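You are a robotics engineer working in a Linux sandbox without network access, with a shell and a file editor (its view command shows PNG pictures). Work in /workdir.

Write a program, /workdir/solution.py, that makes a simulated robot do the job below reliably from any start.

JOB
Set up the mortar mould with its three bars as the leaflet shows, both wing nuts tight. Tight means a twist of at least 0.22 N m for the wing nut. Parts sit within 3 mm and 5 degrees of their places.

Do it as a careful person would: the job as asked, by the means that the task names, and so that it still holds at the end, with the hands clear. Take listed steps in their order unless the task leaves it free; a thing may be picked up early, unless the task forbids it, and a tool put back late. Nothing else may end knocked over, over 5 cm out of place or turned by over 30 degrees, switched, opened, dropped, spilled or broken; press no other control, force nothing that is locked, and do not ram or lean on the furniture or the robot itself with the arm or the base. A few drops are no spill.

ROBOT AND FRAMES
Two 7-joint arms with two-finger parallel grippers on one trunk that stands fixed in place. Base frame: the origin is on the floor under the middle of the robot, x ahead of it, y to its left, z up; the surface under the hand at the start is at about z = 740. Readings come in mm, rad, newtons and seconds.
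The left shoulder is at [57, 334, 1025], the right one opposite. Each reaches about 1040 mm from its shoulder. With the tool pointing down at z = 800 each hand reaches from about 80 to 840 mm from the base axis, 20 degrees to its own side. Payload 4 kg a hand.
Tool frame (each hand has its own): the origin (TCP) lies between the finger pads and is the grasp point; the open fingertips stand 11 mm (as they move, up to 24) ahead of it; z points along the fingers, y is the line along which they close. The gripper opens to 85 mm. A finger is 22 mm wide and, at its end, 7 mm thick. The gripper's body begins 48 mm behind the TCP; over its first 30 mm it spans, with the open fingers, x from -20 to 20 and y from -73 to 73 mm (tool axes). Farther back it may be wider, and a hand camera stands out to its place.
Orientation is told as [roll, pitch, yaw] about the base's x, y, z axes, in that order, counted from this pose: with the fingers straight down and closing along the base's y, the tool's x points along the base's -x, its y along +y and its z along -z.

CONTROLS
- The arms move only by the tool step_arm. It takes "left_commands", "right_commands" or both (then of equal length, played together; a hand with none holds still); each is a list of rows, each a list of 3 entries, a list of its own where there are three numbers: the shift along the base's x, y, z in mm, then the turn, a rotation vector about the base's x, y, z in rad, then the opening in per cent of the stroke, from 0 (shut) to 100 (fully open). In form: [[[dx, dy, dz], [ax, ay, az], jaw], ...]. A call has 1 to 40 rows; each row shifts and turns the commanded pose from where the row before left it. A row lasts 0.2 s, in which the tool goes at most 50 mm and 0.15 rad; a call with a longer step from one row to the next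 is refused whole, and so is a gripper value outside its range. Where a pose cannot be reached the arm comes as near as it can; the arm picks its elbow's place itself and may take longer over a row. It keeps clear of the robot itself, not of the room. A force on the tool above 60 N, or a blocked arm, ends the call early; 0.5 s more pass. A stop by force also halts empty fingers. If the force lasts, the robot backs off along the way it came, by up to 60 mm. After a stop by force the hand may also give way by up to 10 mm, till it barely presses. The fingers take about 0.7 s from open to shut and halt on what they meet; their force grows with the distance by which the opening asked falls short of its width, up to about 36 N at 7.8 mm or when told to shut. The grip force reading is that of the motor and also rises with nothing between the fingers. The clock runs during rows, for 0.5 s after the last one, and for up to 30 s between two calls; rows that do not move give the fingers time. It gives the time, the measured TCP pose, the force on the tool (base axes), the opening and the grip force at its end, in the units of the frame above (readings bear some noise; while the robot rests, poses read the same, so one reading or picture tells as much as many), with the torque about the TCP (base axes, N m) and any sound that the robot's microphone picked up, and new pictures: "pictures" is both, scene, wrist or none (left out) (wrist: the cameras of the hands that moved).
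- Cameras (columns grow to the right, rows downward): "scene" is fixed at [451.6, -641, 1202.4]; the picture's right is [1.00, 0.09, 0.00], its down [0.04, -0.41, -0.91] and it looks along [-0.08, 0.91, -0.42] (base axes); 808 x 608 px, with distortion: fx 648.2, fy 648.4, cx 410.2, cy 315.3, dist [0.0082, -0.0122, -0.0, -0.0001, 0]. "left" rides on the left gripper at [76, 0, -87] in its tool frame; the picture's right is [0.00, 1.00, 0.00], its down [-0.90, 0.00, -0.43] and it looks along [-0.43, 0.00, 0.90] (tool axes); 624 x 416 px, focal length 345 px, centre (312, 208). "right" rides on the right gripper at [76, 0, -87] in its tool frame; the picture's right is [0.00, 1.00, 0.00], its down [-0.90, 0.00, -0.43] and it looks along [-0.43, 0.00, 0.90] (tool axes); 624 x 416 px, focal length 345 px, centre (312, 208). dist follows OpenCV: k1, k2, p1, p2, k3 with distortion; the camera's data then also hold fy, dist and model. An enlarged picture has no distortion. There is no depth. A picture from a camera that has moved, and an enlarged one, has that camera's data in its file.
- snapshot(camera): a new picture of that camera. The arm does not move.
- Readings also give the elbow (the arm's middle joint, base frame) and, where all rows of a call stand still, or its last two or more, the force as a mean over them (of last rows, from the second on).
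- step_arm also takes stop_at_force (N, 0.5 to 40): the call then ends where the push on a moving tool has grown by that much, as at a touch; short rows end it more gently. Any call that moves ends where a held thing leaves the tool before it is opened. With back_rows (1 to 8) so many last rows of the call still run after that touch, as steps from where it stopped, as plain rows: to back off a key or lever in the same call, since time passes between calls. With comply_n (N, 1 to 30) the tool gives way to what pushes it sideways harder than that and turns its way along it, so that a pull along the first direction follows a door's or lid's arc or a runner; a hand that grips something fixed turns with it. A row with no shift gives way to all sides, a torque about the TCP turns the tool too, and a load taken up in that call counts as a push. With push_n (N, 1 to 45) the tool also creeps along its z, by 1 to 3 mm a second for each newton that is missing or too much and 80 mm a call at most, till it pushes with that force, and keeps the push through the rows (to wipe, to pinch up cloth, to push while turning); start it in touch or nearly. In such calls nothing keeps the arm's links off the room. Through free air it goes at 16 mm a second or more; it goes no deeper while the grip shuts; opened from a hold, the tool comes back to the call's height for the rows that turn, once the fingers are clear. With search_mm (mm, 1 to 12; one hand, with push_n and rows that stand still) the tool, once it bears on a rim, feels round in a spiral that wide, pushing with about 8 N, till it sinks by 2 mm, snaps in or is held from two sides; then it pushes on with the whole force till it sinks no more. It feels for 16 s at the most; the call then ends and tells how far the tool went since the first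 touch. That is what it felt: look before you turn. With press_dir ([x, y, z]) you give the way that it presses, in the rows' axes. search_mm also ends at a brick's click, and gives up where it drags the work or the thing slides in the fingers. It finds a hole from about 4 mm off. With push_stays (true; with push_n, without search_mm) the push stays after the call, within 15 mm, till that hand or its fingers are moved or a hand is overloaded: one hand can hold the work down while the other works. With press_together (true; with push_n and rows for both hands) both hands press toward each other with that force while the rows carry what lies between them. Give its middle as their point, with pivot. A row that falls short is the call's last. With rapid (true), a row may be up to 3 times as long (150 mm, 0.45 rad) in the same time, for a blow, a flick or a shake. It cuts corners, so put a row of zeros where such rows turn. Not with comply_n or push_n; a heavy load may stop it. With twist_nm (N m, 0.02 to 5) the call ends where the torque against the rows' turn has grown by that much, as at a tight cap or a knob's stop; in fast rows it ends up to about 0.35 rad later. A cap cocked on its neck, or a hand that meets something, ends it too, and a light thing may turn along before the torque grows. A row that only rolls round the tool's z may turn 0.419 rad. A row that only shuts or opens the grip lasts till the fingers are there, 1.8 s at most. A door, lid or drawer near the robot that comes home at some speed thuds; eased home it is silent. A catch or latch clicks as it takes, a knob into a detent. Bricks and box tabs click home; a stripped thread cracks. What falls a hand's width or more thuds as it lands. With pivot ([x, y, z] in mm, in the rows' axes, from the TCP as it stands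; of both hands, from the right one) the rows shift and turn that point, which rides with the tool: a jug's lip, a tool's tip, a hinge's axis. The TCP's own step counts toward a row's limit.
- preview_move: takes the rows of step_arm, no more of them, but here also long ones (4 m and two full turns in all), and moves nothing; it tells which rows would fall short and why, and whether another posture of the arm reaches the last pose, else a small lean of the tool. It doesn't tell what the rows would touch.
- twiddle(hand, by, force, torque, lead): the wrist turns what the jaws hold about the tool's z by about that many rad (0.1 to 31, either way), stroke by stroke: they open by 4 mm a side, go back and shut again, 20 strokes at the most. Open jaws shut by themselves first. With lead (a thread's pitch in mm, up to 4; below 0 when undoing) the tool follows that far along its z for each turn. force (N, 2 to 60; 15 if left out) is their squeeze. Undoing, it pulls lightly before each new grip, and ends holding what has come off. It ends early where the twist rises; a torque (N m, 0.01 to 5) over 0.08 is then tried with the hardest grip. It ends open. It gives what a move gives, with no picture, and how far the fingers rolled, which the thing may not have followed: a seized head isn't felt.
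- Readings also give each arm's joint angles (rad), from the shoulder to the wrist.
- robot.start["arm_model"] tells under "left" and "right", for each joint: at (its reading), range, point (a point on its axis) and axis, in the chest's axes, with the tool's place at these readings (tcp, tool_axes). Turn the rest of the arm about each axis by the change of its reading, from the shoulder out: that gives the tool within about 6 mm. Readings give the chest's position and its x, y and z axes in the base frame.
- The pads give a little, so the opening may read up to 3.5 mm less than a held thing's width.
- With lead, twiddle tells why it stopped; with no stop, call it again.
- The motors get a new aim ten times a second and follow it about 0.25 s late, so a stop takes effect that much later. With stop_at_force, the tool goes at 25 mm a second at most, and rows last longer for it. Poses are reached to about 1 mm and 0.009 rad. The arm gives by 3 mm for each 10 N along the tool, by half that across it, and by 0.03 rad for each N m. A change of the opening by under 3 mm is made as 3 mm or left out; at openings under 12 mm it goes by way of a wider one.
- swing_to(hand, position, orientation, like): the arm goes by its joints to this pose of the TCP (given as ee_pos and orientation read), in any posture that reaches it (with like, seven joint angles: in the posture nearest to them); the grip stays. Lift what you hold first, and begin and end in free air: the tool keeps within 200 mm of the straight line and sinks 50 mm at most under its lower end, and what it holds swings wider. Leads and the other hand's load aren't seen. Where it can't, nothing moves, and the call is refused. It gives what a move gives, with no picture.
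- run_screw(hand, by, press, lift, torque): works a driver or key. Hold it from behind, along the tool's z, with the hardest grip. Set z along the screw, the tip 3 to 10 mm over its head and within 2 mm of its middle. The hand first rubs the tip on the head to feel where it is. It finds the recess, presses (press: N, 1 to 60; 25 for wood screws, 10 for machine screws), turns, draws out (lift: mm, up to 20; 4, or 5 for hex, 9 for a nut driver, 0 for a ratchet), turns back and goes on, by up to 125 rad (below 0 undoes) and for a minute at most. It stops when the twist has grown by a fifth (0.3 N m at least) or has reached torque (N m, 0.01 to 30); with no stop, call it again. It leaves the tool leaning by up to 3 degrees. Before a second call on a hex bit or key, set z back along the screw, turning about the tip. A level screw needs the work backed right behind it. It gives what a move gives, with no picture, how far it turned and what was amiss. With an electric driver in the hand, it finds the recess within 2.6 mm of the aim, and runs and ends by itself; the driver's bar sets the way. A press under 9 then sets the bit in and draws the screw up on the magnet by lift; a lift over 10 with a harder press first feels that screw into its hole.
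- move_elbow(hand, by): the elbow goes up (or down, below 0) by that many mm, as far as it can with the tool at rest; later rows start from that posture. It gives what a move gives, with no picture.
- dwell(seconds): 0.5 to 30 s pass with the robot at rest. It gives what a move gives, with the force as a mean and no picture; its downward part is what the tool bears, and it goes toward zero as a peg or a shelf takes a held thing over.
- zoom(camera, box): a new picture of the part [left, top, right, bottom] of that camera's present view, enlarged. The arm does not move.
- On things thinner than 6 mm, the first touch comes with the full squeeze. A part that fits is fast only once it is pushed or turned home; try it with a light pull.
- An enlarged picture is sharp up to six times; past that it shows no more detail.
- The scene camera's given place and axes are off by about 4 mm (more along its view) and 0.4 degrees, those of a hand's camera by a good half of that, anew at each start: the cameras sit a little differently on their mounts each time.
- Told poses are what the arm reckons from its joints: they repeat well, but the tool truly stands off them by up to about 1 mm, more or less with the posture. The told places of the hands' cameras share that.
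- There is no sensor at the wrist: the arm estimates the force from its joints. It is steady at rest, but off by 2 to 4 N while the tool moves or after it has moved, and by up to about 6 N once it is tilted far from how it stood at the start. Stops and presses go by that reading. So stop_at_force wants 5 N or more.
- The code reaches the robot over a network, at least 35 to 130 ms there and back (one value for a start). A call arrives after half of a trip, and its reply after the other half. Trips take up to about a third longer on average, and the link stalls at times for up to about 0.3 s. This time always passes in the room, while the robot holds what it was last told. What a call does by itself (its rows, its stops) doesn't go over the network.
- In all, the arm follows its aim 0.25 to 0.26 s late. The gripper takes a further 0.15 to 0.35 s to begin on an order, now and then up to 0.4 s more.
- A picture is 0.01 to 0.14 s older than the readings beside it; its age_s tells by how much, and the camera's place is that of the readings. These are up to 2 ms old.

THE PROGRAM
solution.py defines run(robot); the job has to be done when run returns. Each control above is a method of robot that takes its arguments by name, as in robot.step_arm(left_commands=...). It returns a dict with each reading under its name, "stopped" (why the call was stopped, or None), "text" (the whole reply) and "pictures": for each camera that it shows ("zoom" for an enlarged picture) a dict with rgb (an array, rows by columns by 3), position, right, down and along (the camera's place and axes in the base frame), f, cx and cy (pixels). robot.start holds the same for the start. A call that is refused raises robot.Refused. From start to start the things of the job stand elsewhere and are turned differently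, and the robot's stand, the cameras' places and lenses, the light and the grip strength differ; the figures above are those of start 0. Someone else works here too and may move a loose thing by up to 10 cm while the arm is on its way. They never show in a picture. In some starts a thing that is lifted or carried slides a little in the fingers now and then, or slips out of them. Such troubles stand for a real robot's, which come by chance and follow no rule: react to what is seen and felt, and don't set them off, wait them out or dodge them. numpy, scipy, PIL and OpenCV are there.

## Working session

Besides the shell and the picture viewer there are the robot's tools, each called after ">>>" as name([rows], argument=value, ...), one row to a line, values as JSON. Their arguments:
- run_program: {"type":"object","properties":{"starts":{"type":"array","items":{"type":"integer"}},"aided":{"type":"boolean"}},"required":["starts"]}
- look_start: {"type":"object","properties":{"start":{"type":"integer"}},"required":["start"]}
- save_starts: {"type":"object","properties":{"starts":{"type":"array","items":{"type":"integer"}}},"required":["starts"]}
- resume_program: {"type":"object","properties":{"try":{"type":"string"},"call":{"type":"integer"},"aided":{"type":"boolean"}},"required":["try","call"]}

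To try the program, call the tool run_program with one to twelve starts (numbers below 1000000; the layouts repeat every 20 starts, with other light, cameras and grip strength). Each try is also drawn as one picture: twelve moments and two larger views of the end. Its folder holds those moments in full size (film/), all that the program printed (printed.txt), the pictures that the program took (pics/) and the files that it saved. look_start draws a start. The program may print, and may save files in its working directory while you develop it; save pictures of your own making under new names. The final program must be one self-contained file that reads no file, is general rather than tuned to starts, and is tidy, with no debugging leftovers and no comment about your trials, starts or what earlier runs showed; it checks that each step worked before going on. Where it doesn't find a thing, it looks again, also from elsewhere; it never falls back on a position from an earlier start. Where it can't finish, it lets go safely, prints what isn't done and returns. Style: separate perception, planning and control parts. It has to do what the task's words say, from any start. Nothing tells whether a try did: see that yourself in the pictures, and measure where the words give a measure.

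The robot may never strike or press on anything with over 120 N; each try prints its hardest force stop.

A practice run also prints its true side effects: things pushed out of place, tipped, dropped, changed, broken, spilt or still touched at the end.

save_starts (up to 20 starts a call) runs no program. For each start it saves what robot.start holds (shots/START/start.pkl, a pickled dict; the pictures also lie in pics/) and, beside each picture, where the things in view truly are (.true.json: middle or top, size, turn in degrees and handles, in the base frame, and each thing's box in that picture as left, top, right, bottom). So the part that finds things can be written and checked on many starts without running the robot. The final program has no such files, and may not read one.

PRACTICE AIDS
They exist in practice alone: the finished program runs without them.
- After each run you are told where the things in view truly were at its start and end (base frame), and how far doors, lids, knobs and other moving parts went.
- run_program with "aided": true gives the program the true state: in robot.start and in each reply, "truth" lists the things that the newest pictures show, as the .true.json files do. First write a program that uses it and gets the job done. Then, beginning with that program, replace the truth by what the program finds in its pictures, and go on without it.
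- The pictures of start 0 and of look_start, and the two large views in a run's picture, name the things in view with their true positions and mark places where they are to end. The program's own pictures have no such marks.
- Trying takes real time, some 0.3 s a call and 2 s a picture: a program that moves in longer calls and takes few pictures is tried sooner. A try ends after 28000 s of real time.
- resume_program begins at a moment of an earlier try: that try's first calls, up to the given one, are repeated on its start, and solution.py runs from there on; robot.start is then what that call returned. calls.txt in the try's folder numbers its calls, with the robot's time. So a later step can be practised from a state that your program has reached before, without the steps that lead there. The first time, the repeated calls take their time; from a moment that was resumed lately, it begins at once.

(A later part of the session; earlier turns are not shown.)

```bash
cd /workdir && cat src/10_geometry.py src/20_shapes.py src/25_models.py
```

```text
"""Sets up the mortar mould: walls, dividers, hopper frame, bar guide, wing nuts and bars.

Lengths are in mm, angles in rad and poses are 4x4 matrices in the robot's base frame.
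"""
import itertools
from contextlib import suppress
from dataclasses import dataclass, field, replace
from functools import cached_property, lru_cache, partial

import cv2
import numpy as np
from scipy import ndimage
from scipy.spatial import ConvexHull
from scipy.spatial.transform import Rotation

# ======================================================================================
# Geometry
# ======================================================================================

X, Y, Z = np.eye(3)
DEG = np.pi / 180


def pose(position=(0, 0, 0), axes=None):
    result = np.eye(4)
    result[:3, 3] = position
    if axes is not None:
        result[:3, :3] = axes
    return result


def shift(x=0.0, y=0.0, z=0.0):
    return pose((x, y, z))


def turn(vector):
    return pose(axes=Rotation.from_rotvec(vector).as_matrix())


def level(x, y, z, yaw):
    return shift(x, y, z) @ turn(yaw * Z)


def nudge(six):
    """The pose of a shift (first three numbers) and a rotation vector (last three)."""
    return shift(*six[:3]) @ turn(six[3:6])


def about(point, motion):
    """The motion, taken about the given point instead of the origin."""
    return pose(point) @ motion @ pose(-np.asarray(point, float))


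def inverse(frame):
    return pose(-frame[:3, :3].T @ frame[:3, 3], frame[:3, :3].T)


def apply(frame, points):
    return np.asarray(points, float) @ frame[:3, :3].T + frame[:3, 3]


def place_of(frame):
    return frame[:3, 3].copy()


def yaw_of(frame):
    return np.arctan2(frame[1, 0], frame[0, 0])


def turn_between(first, second):
    return Rotation.from_matrix(second[:3, :3] @ first[:3, :3].T).as_rotvec()


def angle_between(first, second):
    return np.linalg.norm(turn_between(first, second))


def distance(first, second):
    return np.linalg.norm(first[:3, 3] - second[:3, 3])


def wrap(angle, period=2 * np.pi):
    return (angle + period / 2) % period - period / 2


def unit(vectors):
    vectors = np.asarray(vectors, float)
    return vectors / np.maximum(np.linalg.norm(vectors, axis=-1, keepdims=True), 1e-9)


class Solid:
    """A convex body, given by its corners."""

    def __init__(self, corners, planes=None):
        self.corners = np.asarray(corners, float)
        if planes is None:
            planes = np.unique(ConvexHull(self.corners).equations.round(5), axis=0)
        self.planes = planes

    def moved(self, frame):
        return Solid(apply(frame, self.corners), self.planes @ inverse(frame))

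    def gap(self, points):
        """How far the points are outside (a lower bound; below 0 inside)."""
        return (points @ self.planes[:, :3].T + self.planes[:, 3]).max(axis=-1)

    def hides(self, eye, points, margin):
        """Which lines from the eye to the points pass through the body, grown by the margin."""
        start = self.planes[:, :3] @ eye + self.planes[:, 3] - margin
        slope = (points - eye) @ self.planes[:, :3].T
        slope[np.abs(slope) < 1e-9] = 1e-9
        cut = -start / slope
        enters = np.where(slope < 0, cut, 0.0).max(axis=1)
        leaves = np.where(slope > 0, cut, 1.0).min(axis=1)
        return enters < leaves


def block(xs, ys, zs):
    return Solid(list(itertools.product(xs, ys, zs)))


def drum(radius, zs):
    return Solid([(radius * np.cos(angle), radius * np.sin(angle), z)
                  for angle in np.arange(12) * np.pi / 6 for z in zs])


def rectangle(half_x, half_y, x=0.0, y=0.0):
    return [(x - half_x, y - half_y), (x + half_x, y - half_y),
            (x + half_x, y + half_y), (x - half_x, y + half_y)]


# ======================================================================================
# Models of the parts and of the gripper
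# ======================================================================================


class Shape:
    """A thing's visible edges, as points along them, and the solids that it is made of.

    Each edge point has a tangent and the two faces that meet there, each as its normal and as
    the way across it to the next edge. Round flanks give an outline that depends on the view.
    """

    def __init__(self, name, spacing=3.0):
        self.name, self.spacing = name, spacing
        self.edges = np.zeros((0, 6, 3))
        self.tags = np.zeros(0, "U8")
        self.flanks, self.solids = [], []

    def _add(self, tag, *columns):
        rows = np.stack(np.broadcast_arrays(*columns), axis=1)
        self.edges = np.concatenate([self.edges, rows])
        self.tags = np.concatenate([self.tags, [tag] * len(rows)])

    def _line(self, tag, start, end, *faces):
        length = np.linalg.norm(end - start)
        count = max(2, round(length / self.spacing))
        inset = min(1.2, 0.35 * length) / length
        along = np.linspace(inset, 1 - inset, count)[:, None]
        self._add(tag, start + along * (end - start), (end - start) / length, *faces)

    def mark(self, start, end, normal):
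        """A line drawn on a face."""
        start, end = np.array(start, float), np.array(end, float)
        across = 6.0 * unit(np.cross(normal, end - start))
        self._line("mark", start, end, normal, across, normal, across)

    def prism(self, outline, low, high, tag="side", solid=True, across=6.0, frame=np.eye(4)):
        """An outline (anticlockwise round the material) drawn out along the frame's z."""
        ring = apply(frame, [(x, y, low) for x, y in outline])
        up = frame[:3, 2]
        rise = (high - low) * up
        for before, start, end in zip(np.roll(ring, 1, 0), ring, np.roll(ring, -1, 0)):
            out = unit(np.cross(end - start, up))
            self._line(tag, start + rise, end + rise, up, -across * out, out, -rise)
            self._line("foot", start, end, -up, -across * out, out, rise)
            if np.cross(start - before, end - start) @ up > 0:
                self._line("corner", start, start + rise, out, end - start,
                           unit(np.cross(start - before, up)), before - start)
        if solid:
            self.solids.append(Solid(np.vstack([ring, ring + rise])))
        return self

    def _spokes(self, radius, frame):
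        count = max(12, round(4 * np.pi * radius / self.spacing))
        angles = (np.arange(count) + 0.5) * 2 * np.pi / count
        return np.outer(np.cos(angles), frame[:3, 0]) + np.outer(np.sin(angles), frame[:3, 1])

    def hole(self, centre, radius, facing=1, tag="hole", frame=np.eye(4)):
        """The mouth of a hole in a face that looks up (1) or down (-1) the frame's z."""
        out, normal = self._spokes(radius, frame), facing * frame[:3, 2]
        self._add(tag, apply(frame, centre) + radius * out, np.cross(normal, out),
                  normal, 6.0 * out, normal, 6.0 * out)
        return self

    def rod(self, centre, low, high, radius, top_radius=None, rims=(True, True), tag="rod",
            frame=np.eye(4)):
        """A cylinder or cut cone along the frame's z, with or without its two rims as edges."""
        up = frame[:3, 2]
        ends = apply(frame, [(*centre, low), (*centre, high)])
        radii = (radius, top_radius or radius)
        corners = []
        for end, size, facing, is_edge in zip(ends, radii, (-1, 1), rims):
            out = self._spokes(size, frame)
            if is_edge:
                self._add(tag + "rim", end + size * out, np.cross(up, out), facing * up,
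                          -size * out, out, -facing * (high - low) * up)
            corners.append(end + size * self._spokes(0, frame))
        self.flanks.append((ends, radii, tag))
        self.solids.append(Solid(np.vstack(corners)))
        return self

    def outline(self, eye, pixel):
        """Points, tangents and tags of the edges that face the eye and stand clear of others.

        pixel is the angle that one pixel of the picture spans.
        """
        point, tangent, *faces = self.edges.transpose(1, 0, 2)
        reach = np.linalg.norm(eye - point, axis=1)
        sight = (eye - point) / reach[:, None]
        sideways = unit(np.cross(tangent, sight))
        seen, crowded = np.zeros(len(point), bool), np.zeros(len(point), bool)
        for normal, across in (faces[:2], faces[2:]):
            facing = np.sum(normal * sight, axis=1) > 0
            width = np.abs(np.sum(across * sideways, axis=1)) / (reach * pixel)
            seen |= facing
            crowded |= facing & (width > 0.5) & (width < 2.5)
        keep = seen & ~crowded & (np.abs(np.sum(tangent * sight, axis=1)) < 0.95)
        points, tangents, tags = [point[keep]], [tangent[keep]], list(self.tags[keep])
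        for ends, radii, tag in self.flanks:
            axis, length = unit(ends[1] - ends[0]), np.linalg.norm(ends[1] - ends[0])
            away = eye - ends[0]
            height, off_axis = away @ axis, away - (away @ axis) * axis
            spread = np.linalg.norm(off_axis)
            lean = (radii[0] + (radii[1] - radii[0]) * height / length) / max(spread, 1e-6)
            count = min(round(length / self.spacing) + 1,
                        int(length * spread / (away @ away) / pixel / 2.5))
            if abs(lean) > 0.7 or count < 1:
                continue
            along = ((np.arange(count) + 1) / (count + 1))[:, None]
            for side in (-1, 1):
                out = lean * off_axis + side * np.sqrt(1 - lean ** 2) * np.cross(axis, off_axis)
                low, high = ends + np.outer(radii, unit(out))
                points.append(low + along * (high - low))
                tangents.append(np.tile(unit(high - low), (count, 1)))
                tags += [tag] * count
        return np.vstack(points), np.vstack(tangents), np.array(tags)

    def solids_at(self, frame):
        return [solid.moved(frame) for solid in self.solids]

    def join(self, other, frame):
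        """Takes in another shape that stands at that pose."""
        edges = other.edges @ frame[:3, :3].T
        edges[:, 0] += frame[:3, 3]
        self.edges = np.concatenate([self.edges, edges])
        self.tags = np.concatenate([self.tags, other.tags])
        self.flanks += [(apply(frame, ends), radii, tag) for ends, radii, tag in other.flanks]
        self.solids += other.solids_at(frame)
        return self

    @cached_property
    def skin(self):
        """Points on the surface, close enough to each other to test for collisions."""
        points = [self.edges[::2, 0]] + [solid.corners for solid in self.solids]
        for ends, radii, _ in self.flanks:
            rings = np.linspace(*ends, 2 + int(np.linalg.norm(ends[1] - ends[0]) / 6))
            spokes = np.linalg.svd((ends[1] - ends[0])[None])[2][1:]
            points += [rings + side * radii[0] * spoke for spoke in spokes for side in (-1, 1)]
        return np.vstack(points)


# A part's frame has its origin under its middle, x along its length and z up as it is built in.
PLATE_TOP, WALL_TOP, FRAME_TOP, GUIDE_TOP, STUD_TOP = 12.0, 52.0, 68.0, 80.0, 96.0
STUD_X, PIN_X, PIN_Y, PIN_TOP = 110.0, 86.0, 26.0, 24.0
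GROOVES = (-72.0, -24.0, 24.0, 72.0)
BAR_HOLES = (-48.0, 0.0, 48.0)
COLLAR_LOW, COLLAR_HIGH = 58.0, 76.0
RACK_SLOTS, HOLDER_HOLES, HOLDER_FLOOR = (-66.0, -22.0, 22.0, 66.0), (-55.0, 0.0, 55.0), 6.0
WING = [(7.0, 2.6), (18.1, 8.4), (19.8, 20.3), (13.0, 21.2), (6.7, 11.2)]
BOSS_RADIUS, BOSS_HEIGHT = 8.4, 11.2
THREAD_PITCH = 1.25


def base_shape():
    shape = Shape("mould base").prism(rectangle(127.6, 49.6), 0, PLATE_TOP)
    for end in (-1, 1):
        stud = (end * STUD_X, 0)
        shape.rod(stud, PLATE_TOP, STUD_TOP - 1, 3.95, rims=(False, False), tag="stud")
        shape.rod(stud, STUD_TOP - 1, STUD_TOP, 3.9, 3.1, rims=(False, True), tag="stud")
        for side in (-1, 1):
            pin = (end * PIN_X, side * PIN_Y)
            shape.rod(pin, PLATE_TOP, PIN_TOP - 4, 3, rims=(False, False), tag="pin")
            shape.rod(pin, PIN_TOP - 4, PIN_TOP, 3, 1.75, rims=(False, True), tag="pin")
    return shape


def wall_shape():
    """The grooves are on the side of positive y."""
    outline = [(-94, -6), (94, -6), (94, 6)]
    for x in GROOVES[::-1]:
        outline += [(x + 4.25, 6), (x + 4.25, 2), (x - 4.25, 2), (x - 4.25, 6)]
    shape = Shape("wall", 2.0).prism(outline + [(-94, 6)], 0, 40)
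    for end in (-1, 1):
        shape.hole((end * PIN_X, 0, 39.8), 3.3).hole((end * PIN_X, 0, 0.2), 3.3, facing=-1)
    return shape


def frame_shape():
    half = [(98, -28), (122, -12), (122, 12), (98, 28)]
    shape = Shape("hopper frame").prism(half + [(-x, -y) for x, y in half], 0, 16, solid=False)
    shape.prism(rectangle(68, 21)[::-1], 0, 16, tag="window", solid=False)
    for end in (-1, 1):
        shape.hole((end * STUD_X, 0, 15.2), 4.5).hole((end * STUD_X, 0, 0.8), 4.5, facing=-1)
        shape.solids.append(block((-68, 68), (21 * end, 28 * end), (0, 16)))
        shape.solids.append(Solid([(end * x, y, z) for x, y in half + [(68, 28), (68, -28)]
                                   for z in (0, 15.3)]))
    return shape


def guide_shape():
    shape = Shape("bar guide").prism(rectangle(122, 9), 0, 12, solid=False)
    shape.solids.append(block((-122, 122), (-9, 9), (0, 11.3)))
    for x in (-STUD_X, *BAR_HOLES, STUD_X):
        shape.hole((x, 0, 11.2), 4.5).hole((x, 0, 0.8), 4.5, facing=-1)
    return shape


def bar_shape(name):
    shape = Shape(name, 2.0).rod((0, 0), 0, COLLAR_LOW, 3.8, rims=(True, False), tag="shank")
    shape.rod((0, 0), COLLAR_LOW + 0.5, COLLAR_HIGH - 0.5, 8.4, tag="collar")
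    return shape.rod((0, 0), COLLAR_HIGH - 0.5, 83.6, 4.0, rims=(False, True), tag="head")


def nut_shape():
    """The wings stand along x."""
    shape = Shape("wing nut", 1.5).rod((0, 0), 0.2, BOSS_HEIGHT - 0.2, BOSS_RADIUS, tag="boss")
    shape.hole((0, 0, BOSS_HEIGHT - 0.2), 4.4).hole((0, 0, 0.2), 4.4, facing=-1)
    for yaw in (0, np.pi):
        shape.prism(WING, -2.1, 2.1, tag="wing", frame=turn(yaw * Z) @ turn(90 * DEG * X))
    return shape


def rack_shape():
    shape = Shape("divider holder").prism(rectangle(90, 30), 0, 18, solid=False)
    shape.solids.append(block((-90, 90), (-30, 30), (0, 18)))
    return shape


BASE, WALL, FRAME, GUIDE, NUT = base_shape(), wall_shape(), frame_shape(), guide_shape(), nut_shape()
DIVIDER = Shape("divider", 2.0).prism(rectangle(3.85, 23.35), 0.1, 39.9)
BLACK_BAR, YELLOW_BAR = bar_shape("black bar"), bar_shape("yellow bar")
BARS = (BLACK_BAR, YELLOW_BAR)
RACK, HOLDER = rack_shape(), Shape("bar holder").prism(rectangle(77, 26), 0, 32)

LEAFLET = Shape("leaflet", 8.0).prism([(0, 0), (193, 0), (153, 265)], -210, 210,
                                      frame=pose(axes=np.column_stack([Y, Z, X])))

FULL_OPENING = 85.0


def fingertip(opening):
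    """How far the fingertips stand ahead of the TCP."""
    return np.sqrt(57.5 ** 2 - (opening / 2 - 5.6) ** 2) - 33.0


def pads_shape(opening):
    """The edges of the finger pads that the hand's own camera sees, in the tool frame."""
    shape, tip = Shape("pads", 1.5), fingertip(opening)
    for side in (-1, 1):
        face = side * opening / 2
        for y in (face + side * 1.4, face + side * 6.6):
            shape.mark((11, y, tip - 36), (11, y, tip - 4), X)
        shape.mark((-11, face, tip - 34), (-11, face, tip - 5), -side * Y)
        shape.mark((-7, face, tip), (7, face, tip), -side * Y)
    return shape


def finger_solids(opening):
    """The fingers and their links in the tool frame."""
    face, tip = opening / 2, fingertip(opening)
    sections = (
        (11.0, [(face, tip), (face + 7.5, tip), (face, tip - 38), (face + 13, tip - 24),
                (face + 14, tip - 38)]),
        (13.5, [(face + 2, tip - 38), (face + 15, tip - 33), (face + 31, tip - 47),
                (face + 31, tip - 56), (face + 2, tip - 50)]),
        (19.5, [(face + 1.5, tip - 41), (face + 12, tip - 41), (face + 30, tip - 54),
                (min(face + 58, 70), -80), (8, -80)]))
    return [Solid([(x, side * y, z) for x in (-half, half) for y, z in section])
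            for side in (-1, 1) for half, section in sections]


PALM = block((-20, 20), (-38, 38), (-100, -54))
WRIST_SOLIDS = [PALM, drum(39, (-150, -96)), drum(48, (-350, -150)),
                block((30, 102), (-24, 24), (-130, -70)), block((0, 85), (-48, 48), (-215, -155))]
```

```bash
cd /workdir && cat src/30_vision.py src/35_search.py
```

```text
# ======================================================================================
# Perception: fitting the models to the edges in a picture
# ======================================================================================


def log_colours(rgb):
    """Two tints, log(red / green) and log(blue / green), and the lightness of each pixel."""
    logs = np.log(cv2.GaussianBlur(rgb, (0, 0), 0.7) + 6)
    return np.dstack([logs[..., 0] - logs[..., 1], logs[..., 2] - logs[..., 1], logs.mean(axis=2)])


def edge_field(image, floor):
    """Edges as vectors at twice their angle, of length 1 where they are well above the floor."""
    image = np.atleast_3d(image)
    across, down = (ndimage.correlate1d(image, (-1, 0, 1), axis) for axis in (1, 0))
    strength = np.sum(across ** 2 + down ** 2, axis=2, keepdims=True) + floor ** 2
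    return np.dstack([np.sum(across ** 2 - down ** 2, axis=2),
                      np.sum(2 * across * down, axis=2)]) / strength


@dataclass
class Camera:
    """A hand's camera: its pose in the tool frame and the colour that it sees the table in."""
    lens: np.ndarray
    wood: np.ndarray = None


class View:
    """A picture of a hand's camera with its pose and the fingers that are in its way."""

    def __init__(self, picture, tool, camera, opening):
        self.rgb = np.ascontiguousarray(picture["rgb"]).astype(np.float32)
        self.tool, self.camera, self.opening = tool, camera, opening
        self.focal = picture["f"]
        self.centre = np.array([picture["cx"], picture["cy"]]) - 0.5
        self.size = np.array(self.rgb.shape[1::-1])
        self.blockers = [solid.moved(tool) for solid in finger_solids(opening) + [PALM]]

    @property
    def frame(self):
        return self.tool @ self.camera.lens

    @cached_property
    def tints(self):
        return (log_colours(self.rgb) - self.camera.wood).astype(np.float32)

    @cached_property
    def edges(self):
        return edge_field(np.log(cv2.GaussianBlur(self.rgb, (0, 0), 1.0) + 12), 0.12).astype(np.float32)

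    def pixels(self, points, frame=None):
        local = apply(inverse(self.frame if frame is None else frame), points)
        return self.centre + self.focal * local[..., :2] / np.maximum(local[..., 2:], 1.0)

    def colours(self, pixels, image=None):
        pixels = np.asarray(pixels, np.float32)
        grid = pixels.reshape(len(pixels), -1, 2)
        values = cv2.remap(self.rgb if image is None else image, grid[..., 0], grid[..., 1],
                           cv2.INTER_LINEAR, borderMode=cv2.BORDER_REPLICATE)
        return values.reshape(*pixels.shape[:-1], -1)

    def shows(self, points, solids=(), fingers=True):
        """Which points are in the picture with nothing in front of them."""
        pixels, eye = self.pixels(points), self.frame[:3, 3]
        clear = np.all((pixels > 3) & (pixels < self.size - 4), axis=1)
        for group, margin in ((self.blockers if fingers else (), 1.0), (solids, -0.25)):
            for solid in group:
                clear[clear] = ~solid.hides(eye, points[clear], margin)
        return clear


class Trace:
    """The edges of a shape at a pose, as a view should show them, and what it does show there."""

    STEP = 0.5
    FAINTEST = 2.0

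    def __init__(self, view, shape, frame, others=()):
        self.view = view
        points, tangents, tags = shape.outline(apply(inverse(frame), view.frame[:3, 3]),
                                               1 / view.focal)
        keep = view.shows(apply(frame, points), shape.solids_at(frame) + list(others),
                          fingers=shape.name != "pads")
        self.points, self.tags = points[keep], tags[keep]
        self.pixels = view.pixels(apply(frame, self.points))
        self.along = unit(view.pixels(apply(frame, self.points + 0.1 * tangents[keep])) - self.pixels)
        self.normals = self.along[:, ::-1] * (1, -1)
        self.targets, self.weights = self.pixels, np.zeros(len(self.points))

    def merit(self, frames):
        """For each of the poses: on how many of the points the view has an edge of their slant."""
        if not len(self.points):
            return np.zeros(len(frames))
        points = self.points @ frames[:, :3, :3].transpose(0, 2, 1) + frames[:, None, :3, 3]
        x, y = self.normals.T
        slant = np.column_stack([x * x - y * y, 2 * x * y])
        return np.sum(self.view.colours(self.view.pixels(points), self.view.edges) * slant, axis=(1, 2))

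    def search(self, reach):
        """Finds the likeliest edge within reach (pixels) of each point."""
        if not len(self.points):
            return self
        offsets = np.arange(-reach - 1, reach + 1.01, self.STEP)
        line = self.pixels[:, None] + offsets[:, None] * self.normals[:, None]
        profile = sum(self.view.colours(line + side * self.along[:, None]) for side in (-1, 0, 1)) / 3
        change = np.linalg.norm(profile[:, 2:] - profile[:, :-2], axis=2) / np.sqrt(3)
        left, middle, right = change[:, :-2], change[:, 1:-1], change[:, 2:]
        peaks = (middle >= left) & (middle > right) & (middle > self.FAINTEST)
        merit = peaks * np.sqrt(middle) * np.exp(-0.5 * (offsets[2:-2] / (0.7 * reach)) ** 2)
        rows, best = np.arange(len(change)), merit.argmax(axis=1)
        left, middle, right = left[rows, best], middle[rows, best], right[rows, best]
        fraction = 0.5 * (left - right) / np.minimum(left - 2 * middle + right, -1e-6)
        found = offsets[best + 2] + self.STEP * np.clip(fraction, -1, 1)
        self.targets = self.pixels + found[:, None] * self.normals
        self.weights = peaks[rows, best] * middle / (middle + 6.0)
        return self

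    def misfit(self, frame, camera=None):
        pixels = self.view.pixels(apply(frame, self.points), camera)
        return np.sum((pixels - self.targets) * self.normals, axis=1)


def solve(misfit, weights, start, spread, tolerance):
    """Robust least squares for misfit(x) in pixels, with x known to within spread of zero."""
    steps = np.diag(spread * 1e-3)
    base = misfit(start)
    slopes = np.column_stack([(misfit(start + step) - base) / 1e-3 for step in steps])
    change = np.zeros(len(start))
    for width in (4 * tolerance, 2 * tolerance, tolerance, tolerance, tolerance):
        weight = weights / (1 + ((base + slopes @ change) / width) ** 2) ** 2
        normal = slopes.T @ (weight[:, None] * slopes) + np.eye(len(start))
        change = -np.linalg.solve(normal, slopes.T @ (weight * base) + start / spread)
    return start + change * spread, np.sqrt(np.diag(np.linalg.inv(normal))) * spread


ON_TABLE = np.array([5.0, 5.0, 0.3, 1e-4, 1e-4, 0.1])


@dataclass
class Fit:
    """A fitted pose, the share of its edges that the views bear out, and how sure each number is."""
    frame: np.ndarray
    support: float
    seen: int
    doubt: np.ndarray


def fit(shape, frame, views, spread=ON_TABLE, others=(), reaches=(5, 3, 2), axes=None, trials=None):
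    """Moves the shape onto the edges that the views show.

    spread tells how far it may shift along and turn about the axes (a pose; level by default).
    trials are such shifts and turns, of which the best is the one to start from.
    """
    axes = pose(place_of(frame)) if axes is None else axes
    moved = lambda six: axes @ nudge(six) @ inverse(axes) @ frame
    six = np.zeros(6)
    if trials is not None:
        frames = np.tile(np.eye(4), (len(trials), 1, 1))
        frames[:, :3, :3], frames[:, :3, 3] = Rotation.from_rotvec(trials[:, 3:]).as_matrix(), trials[:, :3]
        frames = axes @ frames @ inverse(axes) @ frame
        merit = sum(Trace(view, shape, frame, others).merit(frames) for view in views)
        six = trials[np.argmax(merit * np.exp(-0.02 * np.sum((trials / spread) ** 2, axis=1)))]
    for reach in reaches:
        traces = [Trace(view, shape, moved(six), others).search(reach) for view in views]
        weights = np.concatenate([trace.weights for trace in traces])
        if len(weights) < 6:
            return Fit(frame, 0.0, len(weights), spread)
        misfit = lambda six: np.concatenate([trace.misfit(moved(six)) for trace in traces])
        six, doubt = solve(misfit, weights, six, spread, 0.25 * reach)
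    close = np.exp(-0.5 * (misfit(six) / (0.4 * reach)) ** 2)
    return Fit(moved(six), np.mean(np.clip(3 * weights - 0.6, 0, 1) * close), len(weights), doubt)


def best_of(fits):
    return max(fits, key=lambda found: found.support)


def lattice(*ranges):
    """All combinations of six numbers, each given as (half its range, its step) or as 0."""
    values = [np.arange(-span[0], span[0] + span[1] / 2, span[1]) if span else [0.0] for span in ranges]
    return np.stack(np.meshgrid(*values), axis=-1).reshape(-1, 6)


def mount_from_pads(views):
    """Corrects a camera's place on its hand by where it sees the open fingers."""
    camera, opening = views[0].camera, views[0].opening
    rgb = np.median([view.rgb for view in views], axis=0)
    picture = {"rgb": rgb, "f": views[0].focal, "cx": views[0].centre[0] + 0.5,
               "cy": views[0].centre[1] + 0.5}
    found = fit(pads_shape(opening), pose(), [View(picture, pose(), camera, opening)],
                np.array([2.5, 2.5, 4.0, 0.004, 0.004, 0.004]), axes=camera.lens, reaches=(4, 3, 2, 2),
                trials=lattice((7.2, 0.6), (7.2, 0.6), (10.5, 1.5), 0, 0, 0))
    camera.lens = inverse(found.frame) @ camera.lens
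    return found


# ======================================================================================
# Perception: finding things on the table
# ======================================================================================

# Tints are log(red / green) and log(blue / green), counted from those of the wooden table.
TINTS = {"wood": (0.0, 0.0), "grey": (-0.15, 0.26), "red": (0.76, 0.11), "blue": (-0.64, 0.72),
         "brass": (0.07, -0.33), "yellow": (0.07, -1.0)}


def wood_colour(views):
    colours = np.vstack([log_colours(view.rgb)[::4, ::4].reshape(-1, 3) for view in views])
    red, blue, light = colours.T
    woody = (red > 0.02) & (red < 0.5) & (blue < -0.15) & (blue > -0.8) & (light > 4.0)
    return np.median(colours[woody], axis=0)


def tint_share(colours, names):
    """How surely each colour is one of the named tints, from 0 to 1."""
    if names == ("white",):
        return tint_share(colours, ("grey",)) * np.clip(1 + 4 * colours[..., 2], 0, 1)
    away = {name: np.linalg.norm(colours[..., :2] - tint, axis=-1) for name, tint in TINTS.items()}
    wanted = np.min([away[name] for name in names], axis=0)
    other = np.min([away[name] for name in away if name not in names], axis=0)
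    return np.clip(0.5 + (other - wanted) / 0.25, 0, 1)


def footprint(outlines, yaw, cell, half):
    """The share of each cell of a square grid that the turned convex outlines cover."""
    fine = 4
    mask = np.zeros((fine * (2 * half + 1),) * 2, np.uint8)
    for corners in outlines:
        spots = (np.array(corners) @ turn(yaw * Z)[:2, :2].T / cell + half + 0.5) * fine - 0.5
        cv2.fillConvexPoly(mask, cv2.convexHull(np.round(spots).astype(np.int32)), 1)
    return cv2.resize(mask.astype(np.float32), None, fx=1 / fine, fy=1 / fine,
                      interpolation=cv2.INTER_AREA)


@dataclass(eq=False)
class Stance:
    """One way in which a shape rests on a level surface, and how it then looks from above."""
    shape: Shape
    tints: tuple
    height: float
    period: float = np.pi
    rest: np.ndarray = field(default_factory=pose)
    cell: float = 2.5

    @cached_property
    def outlines(self):
        return [solid.corners[:, :2] for solid in self.shape.solids_at(self.rest)]

    @cached_property
    def radius(self):
        return np.linalg.norm(np.vstack(self.outlines), axis=1).max()

    def chart(self, views, grid):
        return plan_view(views, grid, self.tints)

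    def template(self, yaw, half):
        inside = footprint(self.outlines, yaw, self.cell, half)
        around = cv2.dilate(inside, cv2.getStructuringElement(cv2.MORPH_ELLIPSE, (7, 7))) - inside
        edges = edge_field(cv2.GaussianBlur(inside, (0, 0), 0.6), 0.6)
        return np.dstack([inside / inside.sum(), around / around.sum(),
                          2 * edges / np.linalg.norm(edges, axis=2).sum()]).astype(np.float32) / 4


class BoardStance(Stance):
    """The leaning leaflet is told by the white margin at its foot, with wood in front of it."""

    outlines, apron = [rectangle(210, 8, y=10)], [rectangle(210, 8, y=-10)]

    def chart(self, views, grid):
        return np.dstack([plan_view(views, grid, tints)[..., 0] for tints in (self.tints, ("wood",))])

    def template(self, yaw, half):
        strips = np.dstack([footprint(part, yaw, self.cell, half) for part in (self.outlines, self.apron)])
        return strips / strips.sum()


def plan_view(views, grid, tints):
    """For points of a level plane: whether all views show the tints there, whether some view
    shows something else, and the edges on which the views agree."""
    points = grid.reshape(-1, 3)
    count, share, other = np.zeros((3, *grid.shape[:2]), np.float32)
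    edges = np.zeros((*grid.shape[:2], 2), np.float32)
    for view in views:
        seen = view.shows(points).reshape(count.shape)
        if not seen.any():
            continue
        colours = view.colours(view.pixels(grid), view.tints)
        here = tint_share(colours, tints)
        count += seen
        share += seen * here
        other = np.maximum(other, seen * (1 - here))
        edges += ndimage.binary_erosion(seen)[..., None] * edge_field(colours * (1, 1, 0.5), 0.15)
    votes = np.maximum(count, 1)
    return np.dstack([(2 * share - count) / votes, (2 * other - 1) * (count > 0),
                      edges / votes[..., None]]).astype(np.float32)


def level_grid(area, height, cell, border=0):
    xs, ys = (np.arange(low - border * cell, high + (border + 1) * cell, cell) for low, high in zip(*area))
    return np.dstack([*np.meshgrid(xs, ys), np.full((len(ys), len(xs)), height)])


def candidates(stance, views, area, floor, count):
    """The poses within the area (low and high corner) that match the plan view best."""
    half = int(stance.radius / stance.cell) + 5
    grid = level_grid(area, floor + stance.height, stance.cell, half)
    chart, grid = stance.chart(views, grid), grid[half:-half, half:-half]
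    steps = int(np.ceil(stance.period / min(1.6 * stance.cell / stance.radius, 12 * DEG)))
    best, best_yaw = np.full(grid.shape[:2], -9.0), 0.0
    for yaw in np.arange(steps) * stance.period / steps:
        score = cv2.matchTemplate(chart, stance.template(yaw, half), cv2.TM_CCORR)
        best, best_yaw = np.maximum(best, score), np.where(score > best, yaw, best_yaw)
    peaks = best == ndimage.maximum_filter(best, int(16 / stance.cell) | 1)
    return [(best[peaks][index], level(*grid[peaks][index, :2], floor, best_yaw[peaks][index]) @ stance.rest)
            for index in np.argsort(-best[peaks])[:count]]
```

```bash
cd /workdir && cat src/40_bench.py
```

```text
# ======================================================================================
# Perception: what stands where
# ======================================================================================

ON_SIDE = turn(90 * DEG * X)
GREY, BRASS = ("grey",), ("brass",)
LYING_NUT = shift(0, 10.6, BOSS_RADIUS) @ ON_SIDE
LYING_DIVIDER = shift(-20, 0, 3.85) @ turn(90 * DEG * Y)
LYING_BAR = shift(-42, 0, 3.8) @ turn(85.5 * DEG * Y)
LYING_WALL = shift(0, 20, 6) @ ON_SIDE
LYING_GUIDE = shift(0, 6, 9) @ ON_SIDE


def on_end(shape):
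    length, _, height = shape.skin.max(axis=0)
    return shift(-height / 2, 0, length) @ turn(90 * DEG * Y)


def likenesses(shape, frame):
    """The pose and, for a part whose top is just like its bottom, the same pose turned over."""
    if shape not in (WALL, DIVIDER, FRAME, GUIDE):
        return [frame]
    return [frame, frame @ shift(z=np.ptp(shape.skin[:, 2])) @ turn(np.pi * Y)]


LAID_OUT = [
    Stance(BASE, ("grey", "red", "blue"), PLATE_TOP),
    Stance(WALL, GREY, 40.0),
    Stance(FRAME, ("red",), 16.0),
    Stance(GUIDE, ("blue",), 12.0),
    Stance(RACK, ("grey", "brass"), 18.0),
    Stance(HOLDER, ("grey", "yellow"), 32.0),
    Stance(NUT, GREY, 9.0, 2 * np.pi, LYING_NUT, 2.0),
]
FALLEN = [
    Stance(WALL, GREY, 12.0, rest=LYING_WALL),
    Stance(GUIDE, ("blue",), 18.0, rest=LYING_GUIDE),
    Stance(DIVIDER, BRASS, 40.0, cell=2.0),
    Stance(DIVIDER, BRASS, 7.7, rest=LYING_DIVIDER, cell=2.0),
    Stance(NUT, GREY, 11.0, cell=2.0),
    Stance(BLACK_BAR, GREY, 8.0, 2 * np.pi, LYING_BAR, 2.0),
    Stance(YELLOW_BAR, ("grey", "yellow"), 8.0, 2 * np.pi, LYING_BAR, 2.0),
]
BOARD = BoardStance(LEAFLET, ("white",), 0.0, 2 * np.pi, cell=5.0)
KIT = [BASE, RACK, HOLDER, FRAME, GUIDE, YELLOW_BAR] + [WALL, NUT, BLACK_BAR] * 2 + [DIVIDER] * 4
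SLOTS = {DIVIDER: (RACK, RACK_SLOTS), BLACK_BAR: (HOLDER, HOLDER_HOLES), YELLOW_BAR: (HOLDER, HOLDER_HOLES)}
WORK_AREA = ((180.0, -480.0), (950.0, 720.0))

# How far a thing may be from where it is thought to be: shifts and turns about x, y and z.
NEARBY = np.array([2.0, 2.0, 1.5, 0.002, 0.002, 0.02])
IN_SLOT = np.array([1.5, 1.5, 0.5, 0.02, 0.02, 0.03])
IN_SEAT = np.array([0.7, 0.7, 0.7, 0.003, 0.003, 0.02])
OVER_SEAT = np.array([0.7, 0.7, 8.0, 0.03, 0.03, 0.02])
ON_STUD = np.array([0.5, 0.5, 8.0, 0.01, 0.01, 0.3])
IN_HAND = np.array([4.0, 0.3, 4.0, 0.004, 0.1, 0.004])


@dataclass(eq=False)
class Thing:
    """If it stands in a holder or in the mould, seat is its pose in that holder's frame."""
    shape: Shape
    frame: np.ndarray = None
    holder: "Thing" = None
    seat: np.ndarray = None

    @property
    def name(self):
        return self.shape.name

    def solids(self):
        return self.shape.solids_at(self.frame)

    def skin(self):
        return apply(self.frame, self.shape.skin)

    def middle(self):
        return self.skin().mean(axis=0)

    def lift(self):
        """How far it has to rise to be clear of what it stands in."""
        sunk = self.holder.skin()[:, 2].max() - self.skin()[:, 2].min() if self.holder else 0.0
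        return 15.0 + max(sunk, 0.0)


def overlap(first, second):
    """Whether two things would take up the same room."""
    def inside(one, other):
        points = np.vstack([one.skin(), one.middle()])
        return any(solid.gap(points).min() < -2.0 for solid in other.solids())
    return inside(first, second) or inside(second, first)


def fit_either_way(shape, frame, *arguments, **options):
    """As fit; a wall, whose outline does not tell its grooved side, is also tried turned round."""
    frames = [frame, frame @ turn(np.pi * Z)] if shape is WALL else [frame]
    return best_of(fit(shape, frame, *arguments, **options) for frame in frames)


def collar_match(thing, views):
    """How well a bar's collar shows the colour of its kind, from 0 to 1; 1 for other things."""
    if thing.shape not in BARS:
        return 1.0
    collar = apply(thing.frame, [(0, 0, COLLAR_LOW + 6)])
    shares = [tint_share(view.colours(view.pixels(collar), view.tints), ("yellow", "brass")).item()
              for view in views if view.shows(collar)[0]]
    yellow = np.mean(shares) if shares else 0.5
    return yellow if thing.shape is YELLOW_BAR else 1 - yellow


class Bench:
    """The things on the table whose places are known, and those that have yet to be found."""

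    SURE, GONE = 0.24, 0.3

    def __init__(self):
        self.table, self.left_edge, self.spots = 740.0, 440.0, np.zeros((0, 3))
        self.things, self.lost = [], [Thing(shape) for shape in KIT]
        self.base = self.lost[0]

    def loose(self, shape):
        return [thing for thing in self.things if thing.shape is shape and thing.holder is not self.base]

    def mould(self, shapes):
        """The base and the parts built in on it, as far as they are of these shapes."""
        return [thing for thing in self.things
                if thing.shape in shapes and self.base in (thing, thing.holder)]

    def seated(self, shape, seat):
        """The part that is built in at the seat, if there is one."""
        return next((part for part in self.mould((shape,)) if distance(part.seat, seat) < 20), None)

    def solids(self, *without):
        return [solid for thing in self.things if thing not in without for solid in thing.solids()]

    def put(self, thing, frame, holder=None, seat=None):
        """Notes where a thing is; what stands in it goes along."""
        thing.frame, thing.holder, thing.seat = frame, holder, seat
        if thing in self.lost:
            self.lost.remove(thing)
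            self.things.append(thing)
        for other in self.things:
            if other.holder is thing:
                other.frame = frame @ other.seat

    def forget(self, thing):
        if thing in self.things:
            self.things.remove(thing)
            self.lost.append(thing)

    def revise(self, views, area):
        """Forgets the things that the views show to be gone, and looks for all that are lost."""
        for thing in [thing for thing in self.things if not thing.holder and thing.shape in KIT]:
            found = fit(thing.shape, thing.frame, views, others=self.solids(thing))
            if found.seen > len(thing.shape.edges) / 4 and found.support < self.GONE:
                self.forget(thing)
        self.accept(self.on_table(LAID_OUT, views, area))
        self.accept(self.in_slots(views))
        self.accept(self.in_seats(views))
        self.accept(self.on_table(FALLEN, views, area))

    def wanted(self, shape):
        return [thing for thing in self.lost if thing.shape is shape]

    def on_table(self, stances, views, area):
        """Likely places of lost things that rest in these stances, each with its merit."""
        for stance in stances:
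            if self.wanted(stance.shape):
                for score, frame in candidates(stance, views, area, self.table, 8):
                    found = fit_either_way(stance.shape, frame, views)
                    seen = Thing(stance.shape, found.frame)
                    yield score * found.support * collar_match(seen, views), seen

    def in_slots(self, views):
        """Likely places of lost dividers and bars in their holders, each with its merit."""
        for shape, (kind, slots) in SLOTS.items():
            for holder, x in itertools.product(self.loose(kind) if self.wanted(shape) else (), slots):
                seat = shift(x, 0, HOLDER_FLOOR)
                found = fit(shape, holder.frame @ seat, views, IN_SLOT, holder.solids())
                seen = Thing(shape, found.frame, holder, seat)
                yield found.support * collar_match(seen, views), seen

    def in_seats(self, views):
        """Lost parts that are seen in, or stuck over, the seats that they were meant for."""
        for part in self.lost:
            if part.holder is self.base and self.base in self.things:
                found = self.fit_over_seat(part, views)
                yield found.support, Thing(part.shape, found.frame, self.base, part.seat)

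    def accept(self, sightings):
        """Takes the best sightings that get in nothing's way for the lost things."""
        for merit, seen in sorted(sightings, key=lambda pair: -pair[0]):
            wanted = self.wanted(seen.shape)
            others = [thing for thing in self.things if thing is not seen.holder and thing.holder not in self.lost]
            if merit > self.SURE and wanted and not any(overlap(seen, other) for other in others):
                self.put(wanted[0], seen.frame, seen.holder, seen.seat)

    def map_table(self, views):
        """Notes the leaflet, which is in the hands' way, and the spots with bare wood round them."""
        score, frame = candidates(BOARD, views, WORK_AREA, self.table, 1)[0]
        if score > 0.4:
            self.things.append(Thing(LEAFLET, frame))
        grid = level_grid(WORK_AREA, self.table, 5.0)
        bare = ndimage.binary_closing(plan_view(views, grid, ("wood",))[..., 0] > 0.3)
        room = 5.0 * ndimage.distance_transform_edt(np.pad(bare, 1))[1:-1, 1:-1]
        self.spots = grid[::6, ::6][room[::6, ::6] > 45]

    def note_edge(self, view):
        """Notes how far to the left the table is seen to go; beyond it there may be anything."""
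        grid = level_grid(((330, 300), (800, 900)), self.table, 5.0)
        wood = ndimage.binary_opening(plan_view([view], grid, ("wood",))[..., 0] > 0.5, np.ones((5, 9)))
        for y in grid[wood.any(axis=1), 0, 1]:
            if 0 < y - self.left_edge < 30:
                self.left_edge = y

    def follow(self, thing, view):
        """Measures a thing that is about to be picked up; tells whether it is still there."""
        found = fit_either_way(thing.shape, thing.frame, [view], IN_SLOT if thing.holder else NEARBY,
                               self.solids(thing), reaches=(6, 4, 2),
                               trials=lattice((4.5, 1.5), (4.5, 1.5), 0, 0, 0, 0))
        if found.support < self.GONE:
            self.forget(thing)
            return False
        thing.frame = found.frame
        return True

    def follow_mould(self, shapes, view, spread=NEARBY):
        """Measures the mould by its parts of these shapes; tells whether it is still there."""
        parts, whole = self.mould(shapes), Shape("mould")
        for part in parts:
            whole.join(part.shape, pose() if part is self.base else part.seat)
        flat = level(*self.base.frame[:2, 3], self.table, yaw_of(self.base.frame))
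        found = fit(whole, flat, [view], spread, self.solids(*parts), reaches=(6, 3, 2))
        if found.support < self.GONE:
            self.forget(self.base)
            return False
        self.put(self.base, found.frame)
        return True

    def follow_load(self, thing, expected, view):
        """Measures a thing that may have slid between the fingers; tells whether it is seen there."""
        near, far = (fit(thing.shape, expected, [view], IN_HAND, axes=view.tool @ shift(z=12),
                         reaches=(4, 3, 2), trials=trials)
                     for trials in (lattice((3, 0.5), 0, (2, 1), 0, (0.04, 0.02), 0),
                                    lattice((8, 1), 0, (12, 1.5), 0, (0.24, 0.03), 0)))
        found = far if far.support > near.support + 0.08 else near
        thing.frame = found.frame if found.support >= self.GONE else expected
        return found.support >= self.GONE

    def fit_over_seat(self, part, views):
        """Fits a part that is in its seat, or stuck on the way there; a nut may be turned any way."""
        def fitted(spread, rise, yaw=0):
            return fit(part.shape, self.base.frame @ part.seat @ turn(yaw * DEG * Z), views, spread,
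                       self.solids(part), trials=lattice(0, 0, (rise, 1), 0, 0, 0) + rise * np.eye(6)[2])

        if part.shape is NUT:
            return best_of(fitted(ON_STUD, 10, yaw) for yaw in range(0, 180, 12))
        home, stuck = fitted(IN_SEAT, 0), fitted(OVER_SEAT, 15)
        return stuck if 0.85 * stuck.support > home.support else home

    def above_seat(self, part, view):
        """How far a part stands above its seat; None if it is not seen there."""
        found = self.fit_over_seat(part, [view])
        if found.support < self.GONE:
            self.forget(part)
            return None
        part.frame = found.frame
        if part.shape is NUT:
            part.seat = level(*place_of(part.seat), yaw_of(inverse(self.base.frame) @ found.frame))
        return (part.skin() - apply(self.base.frame @ part.seat, part.shape.skin))[:, 2].max()
```

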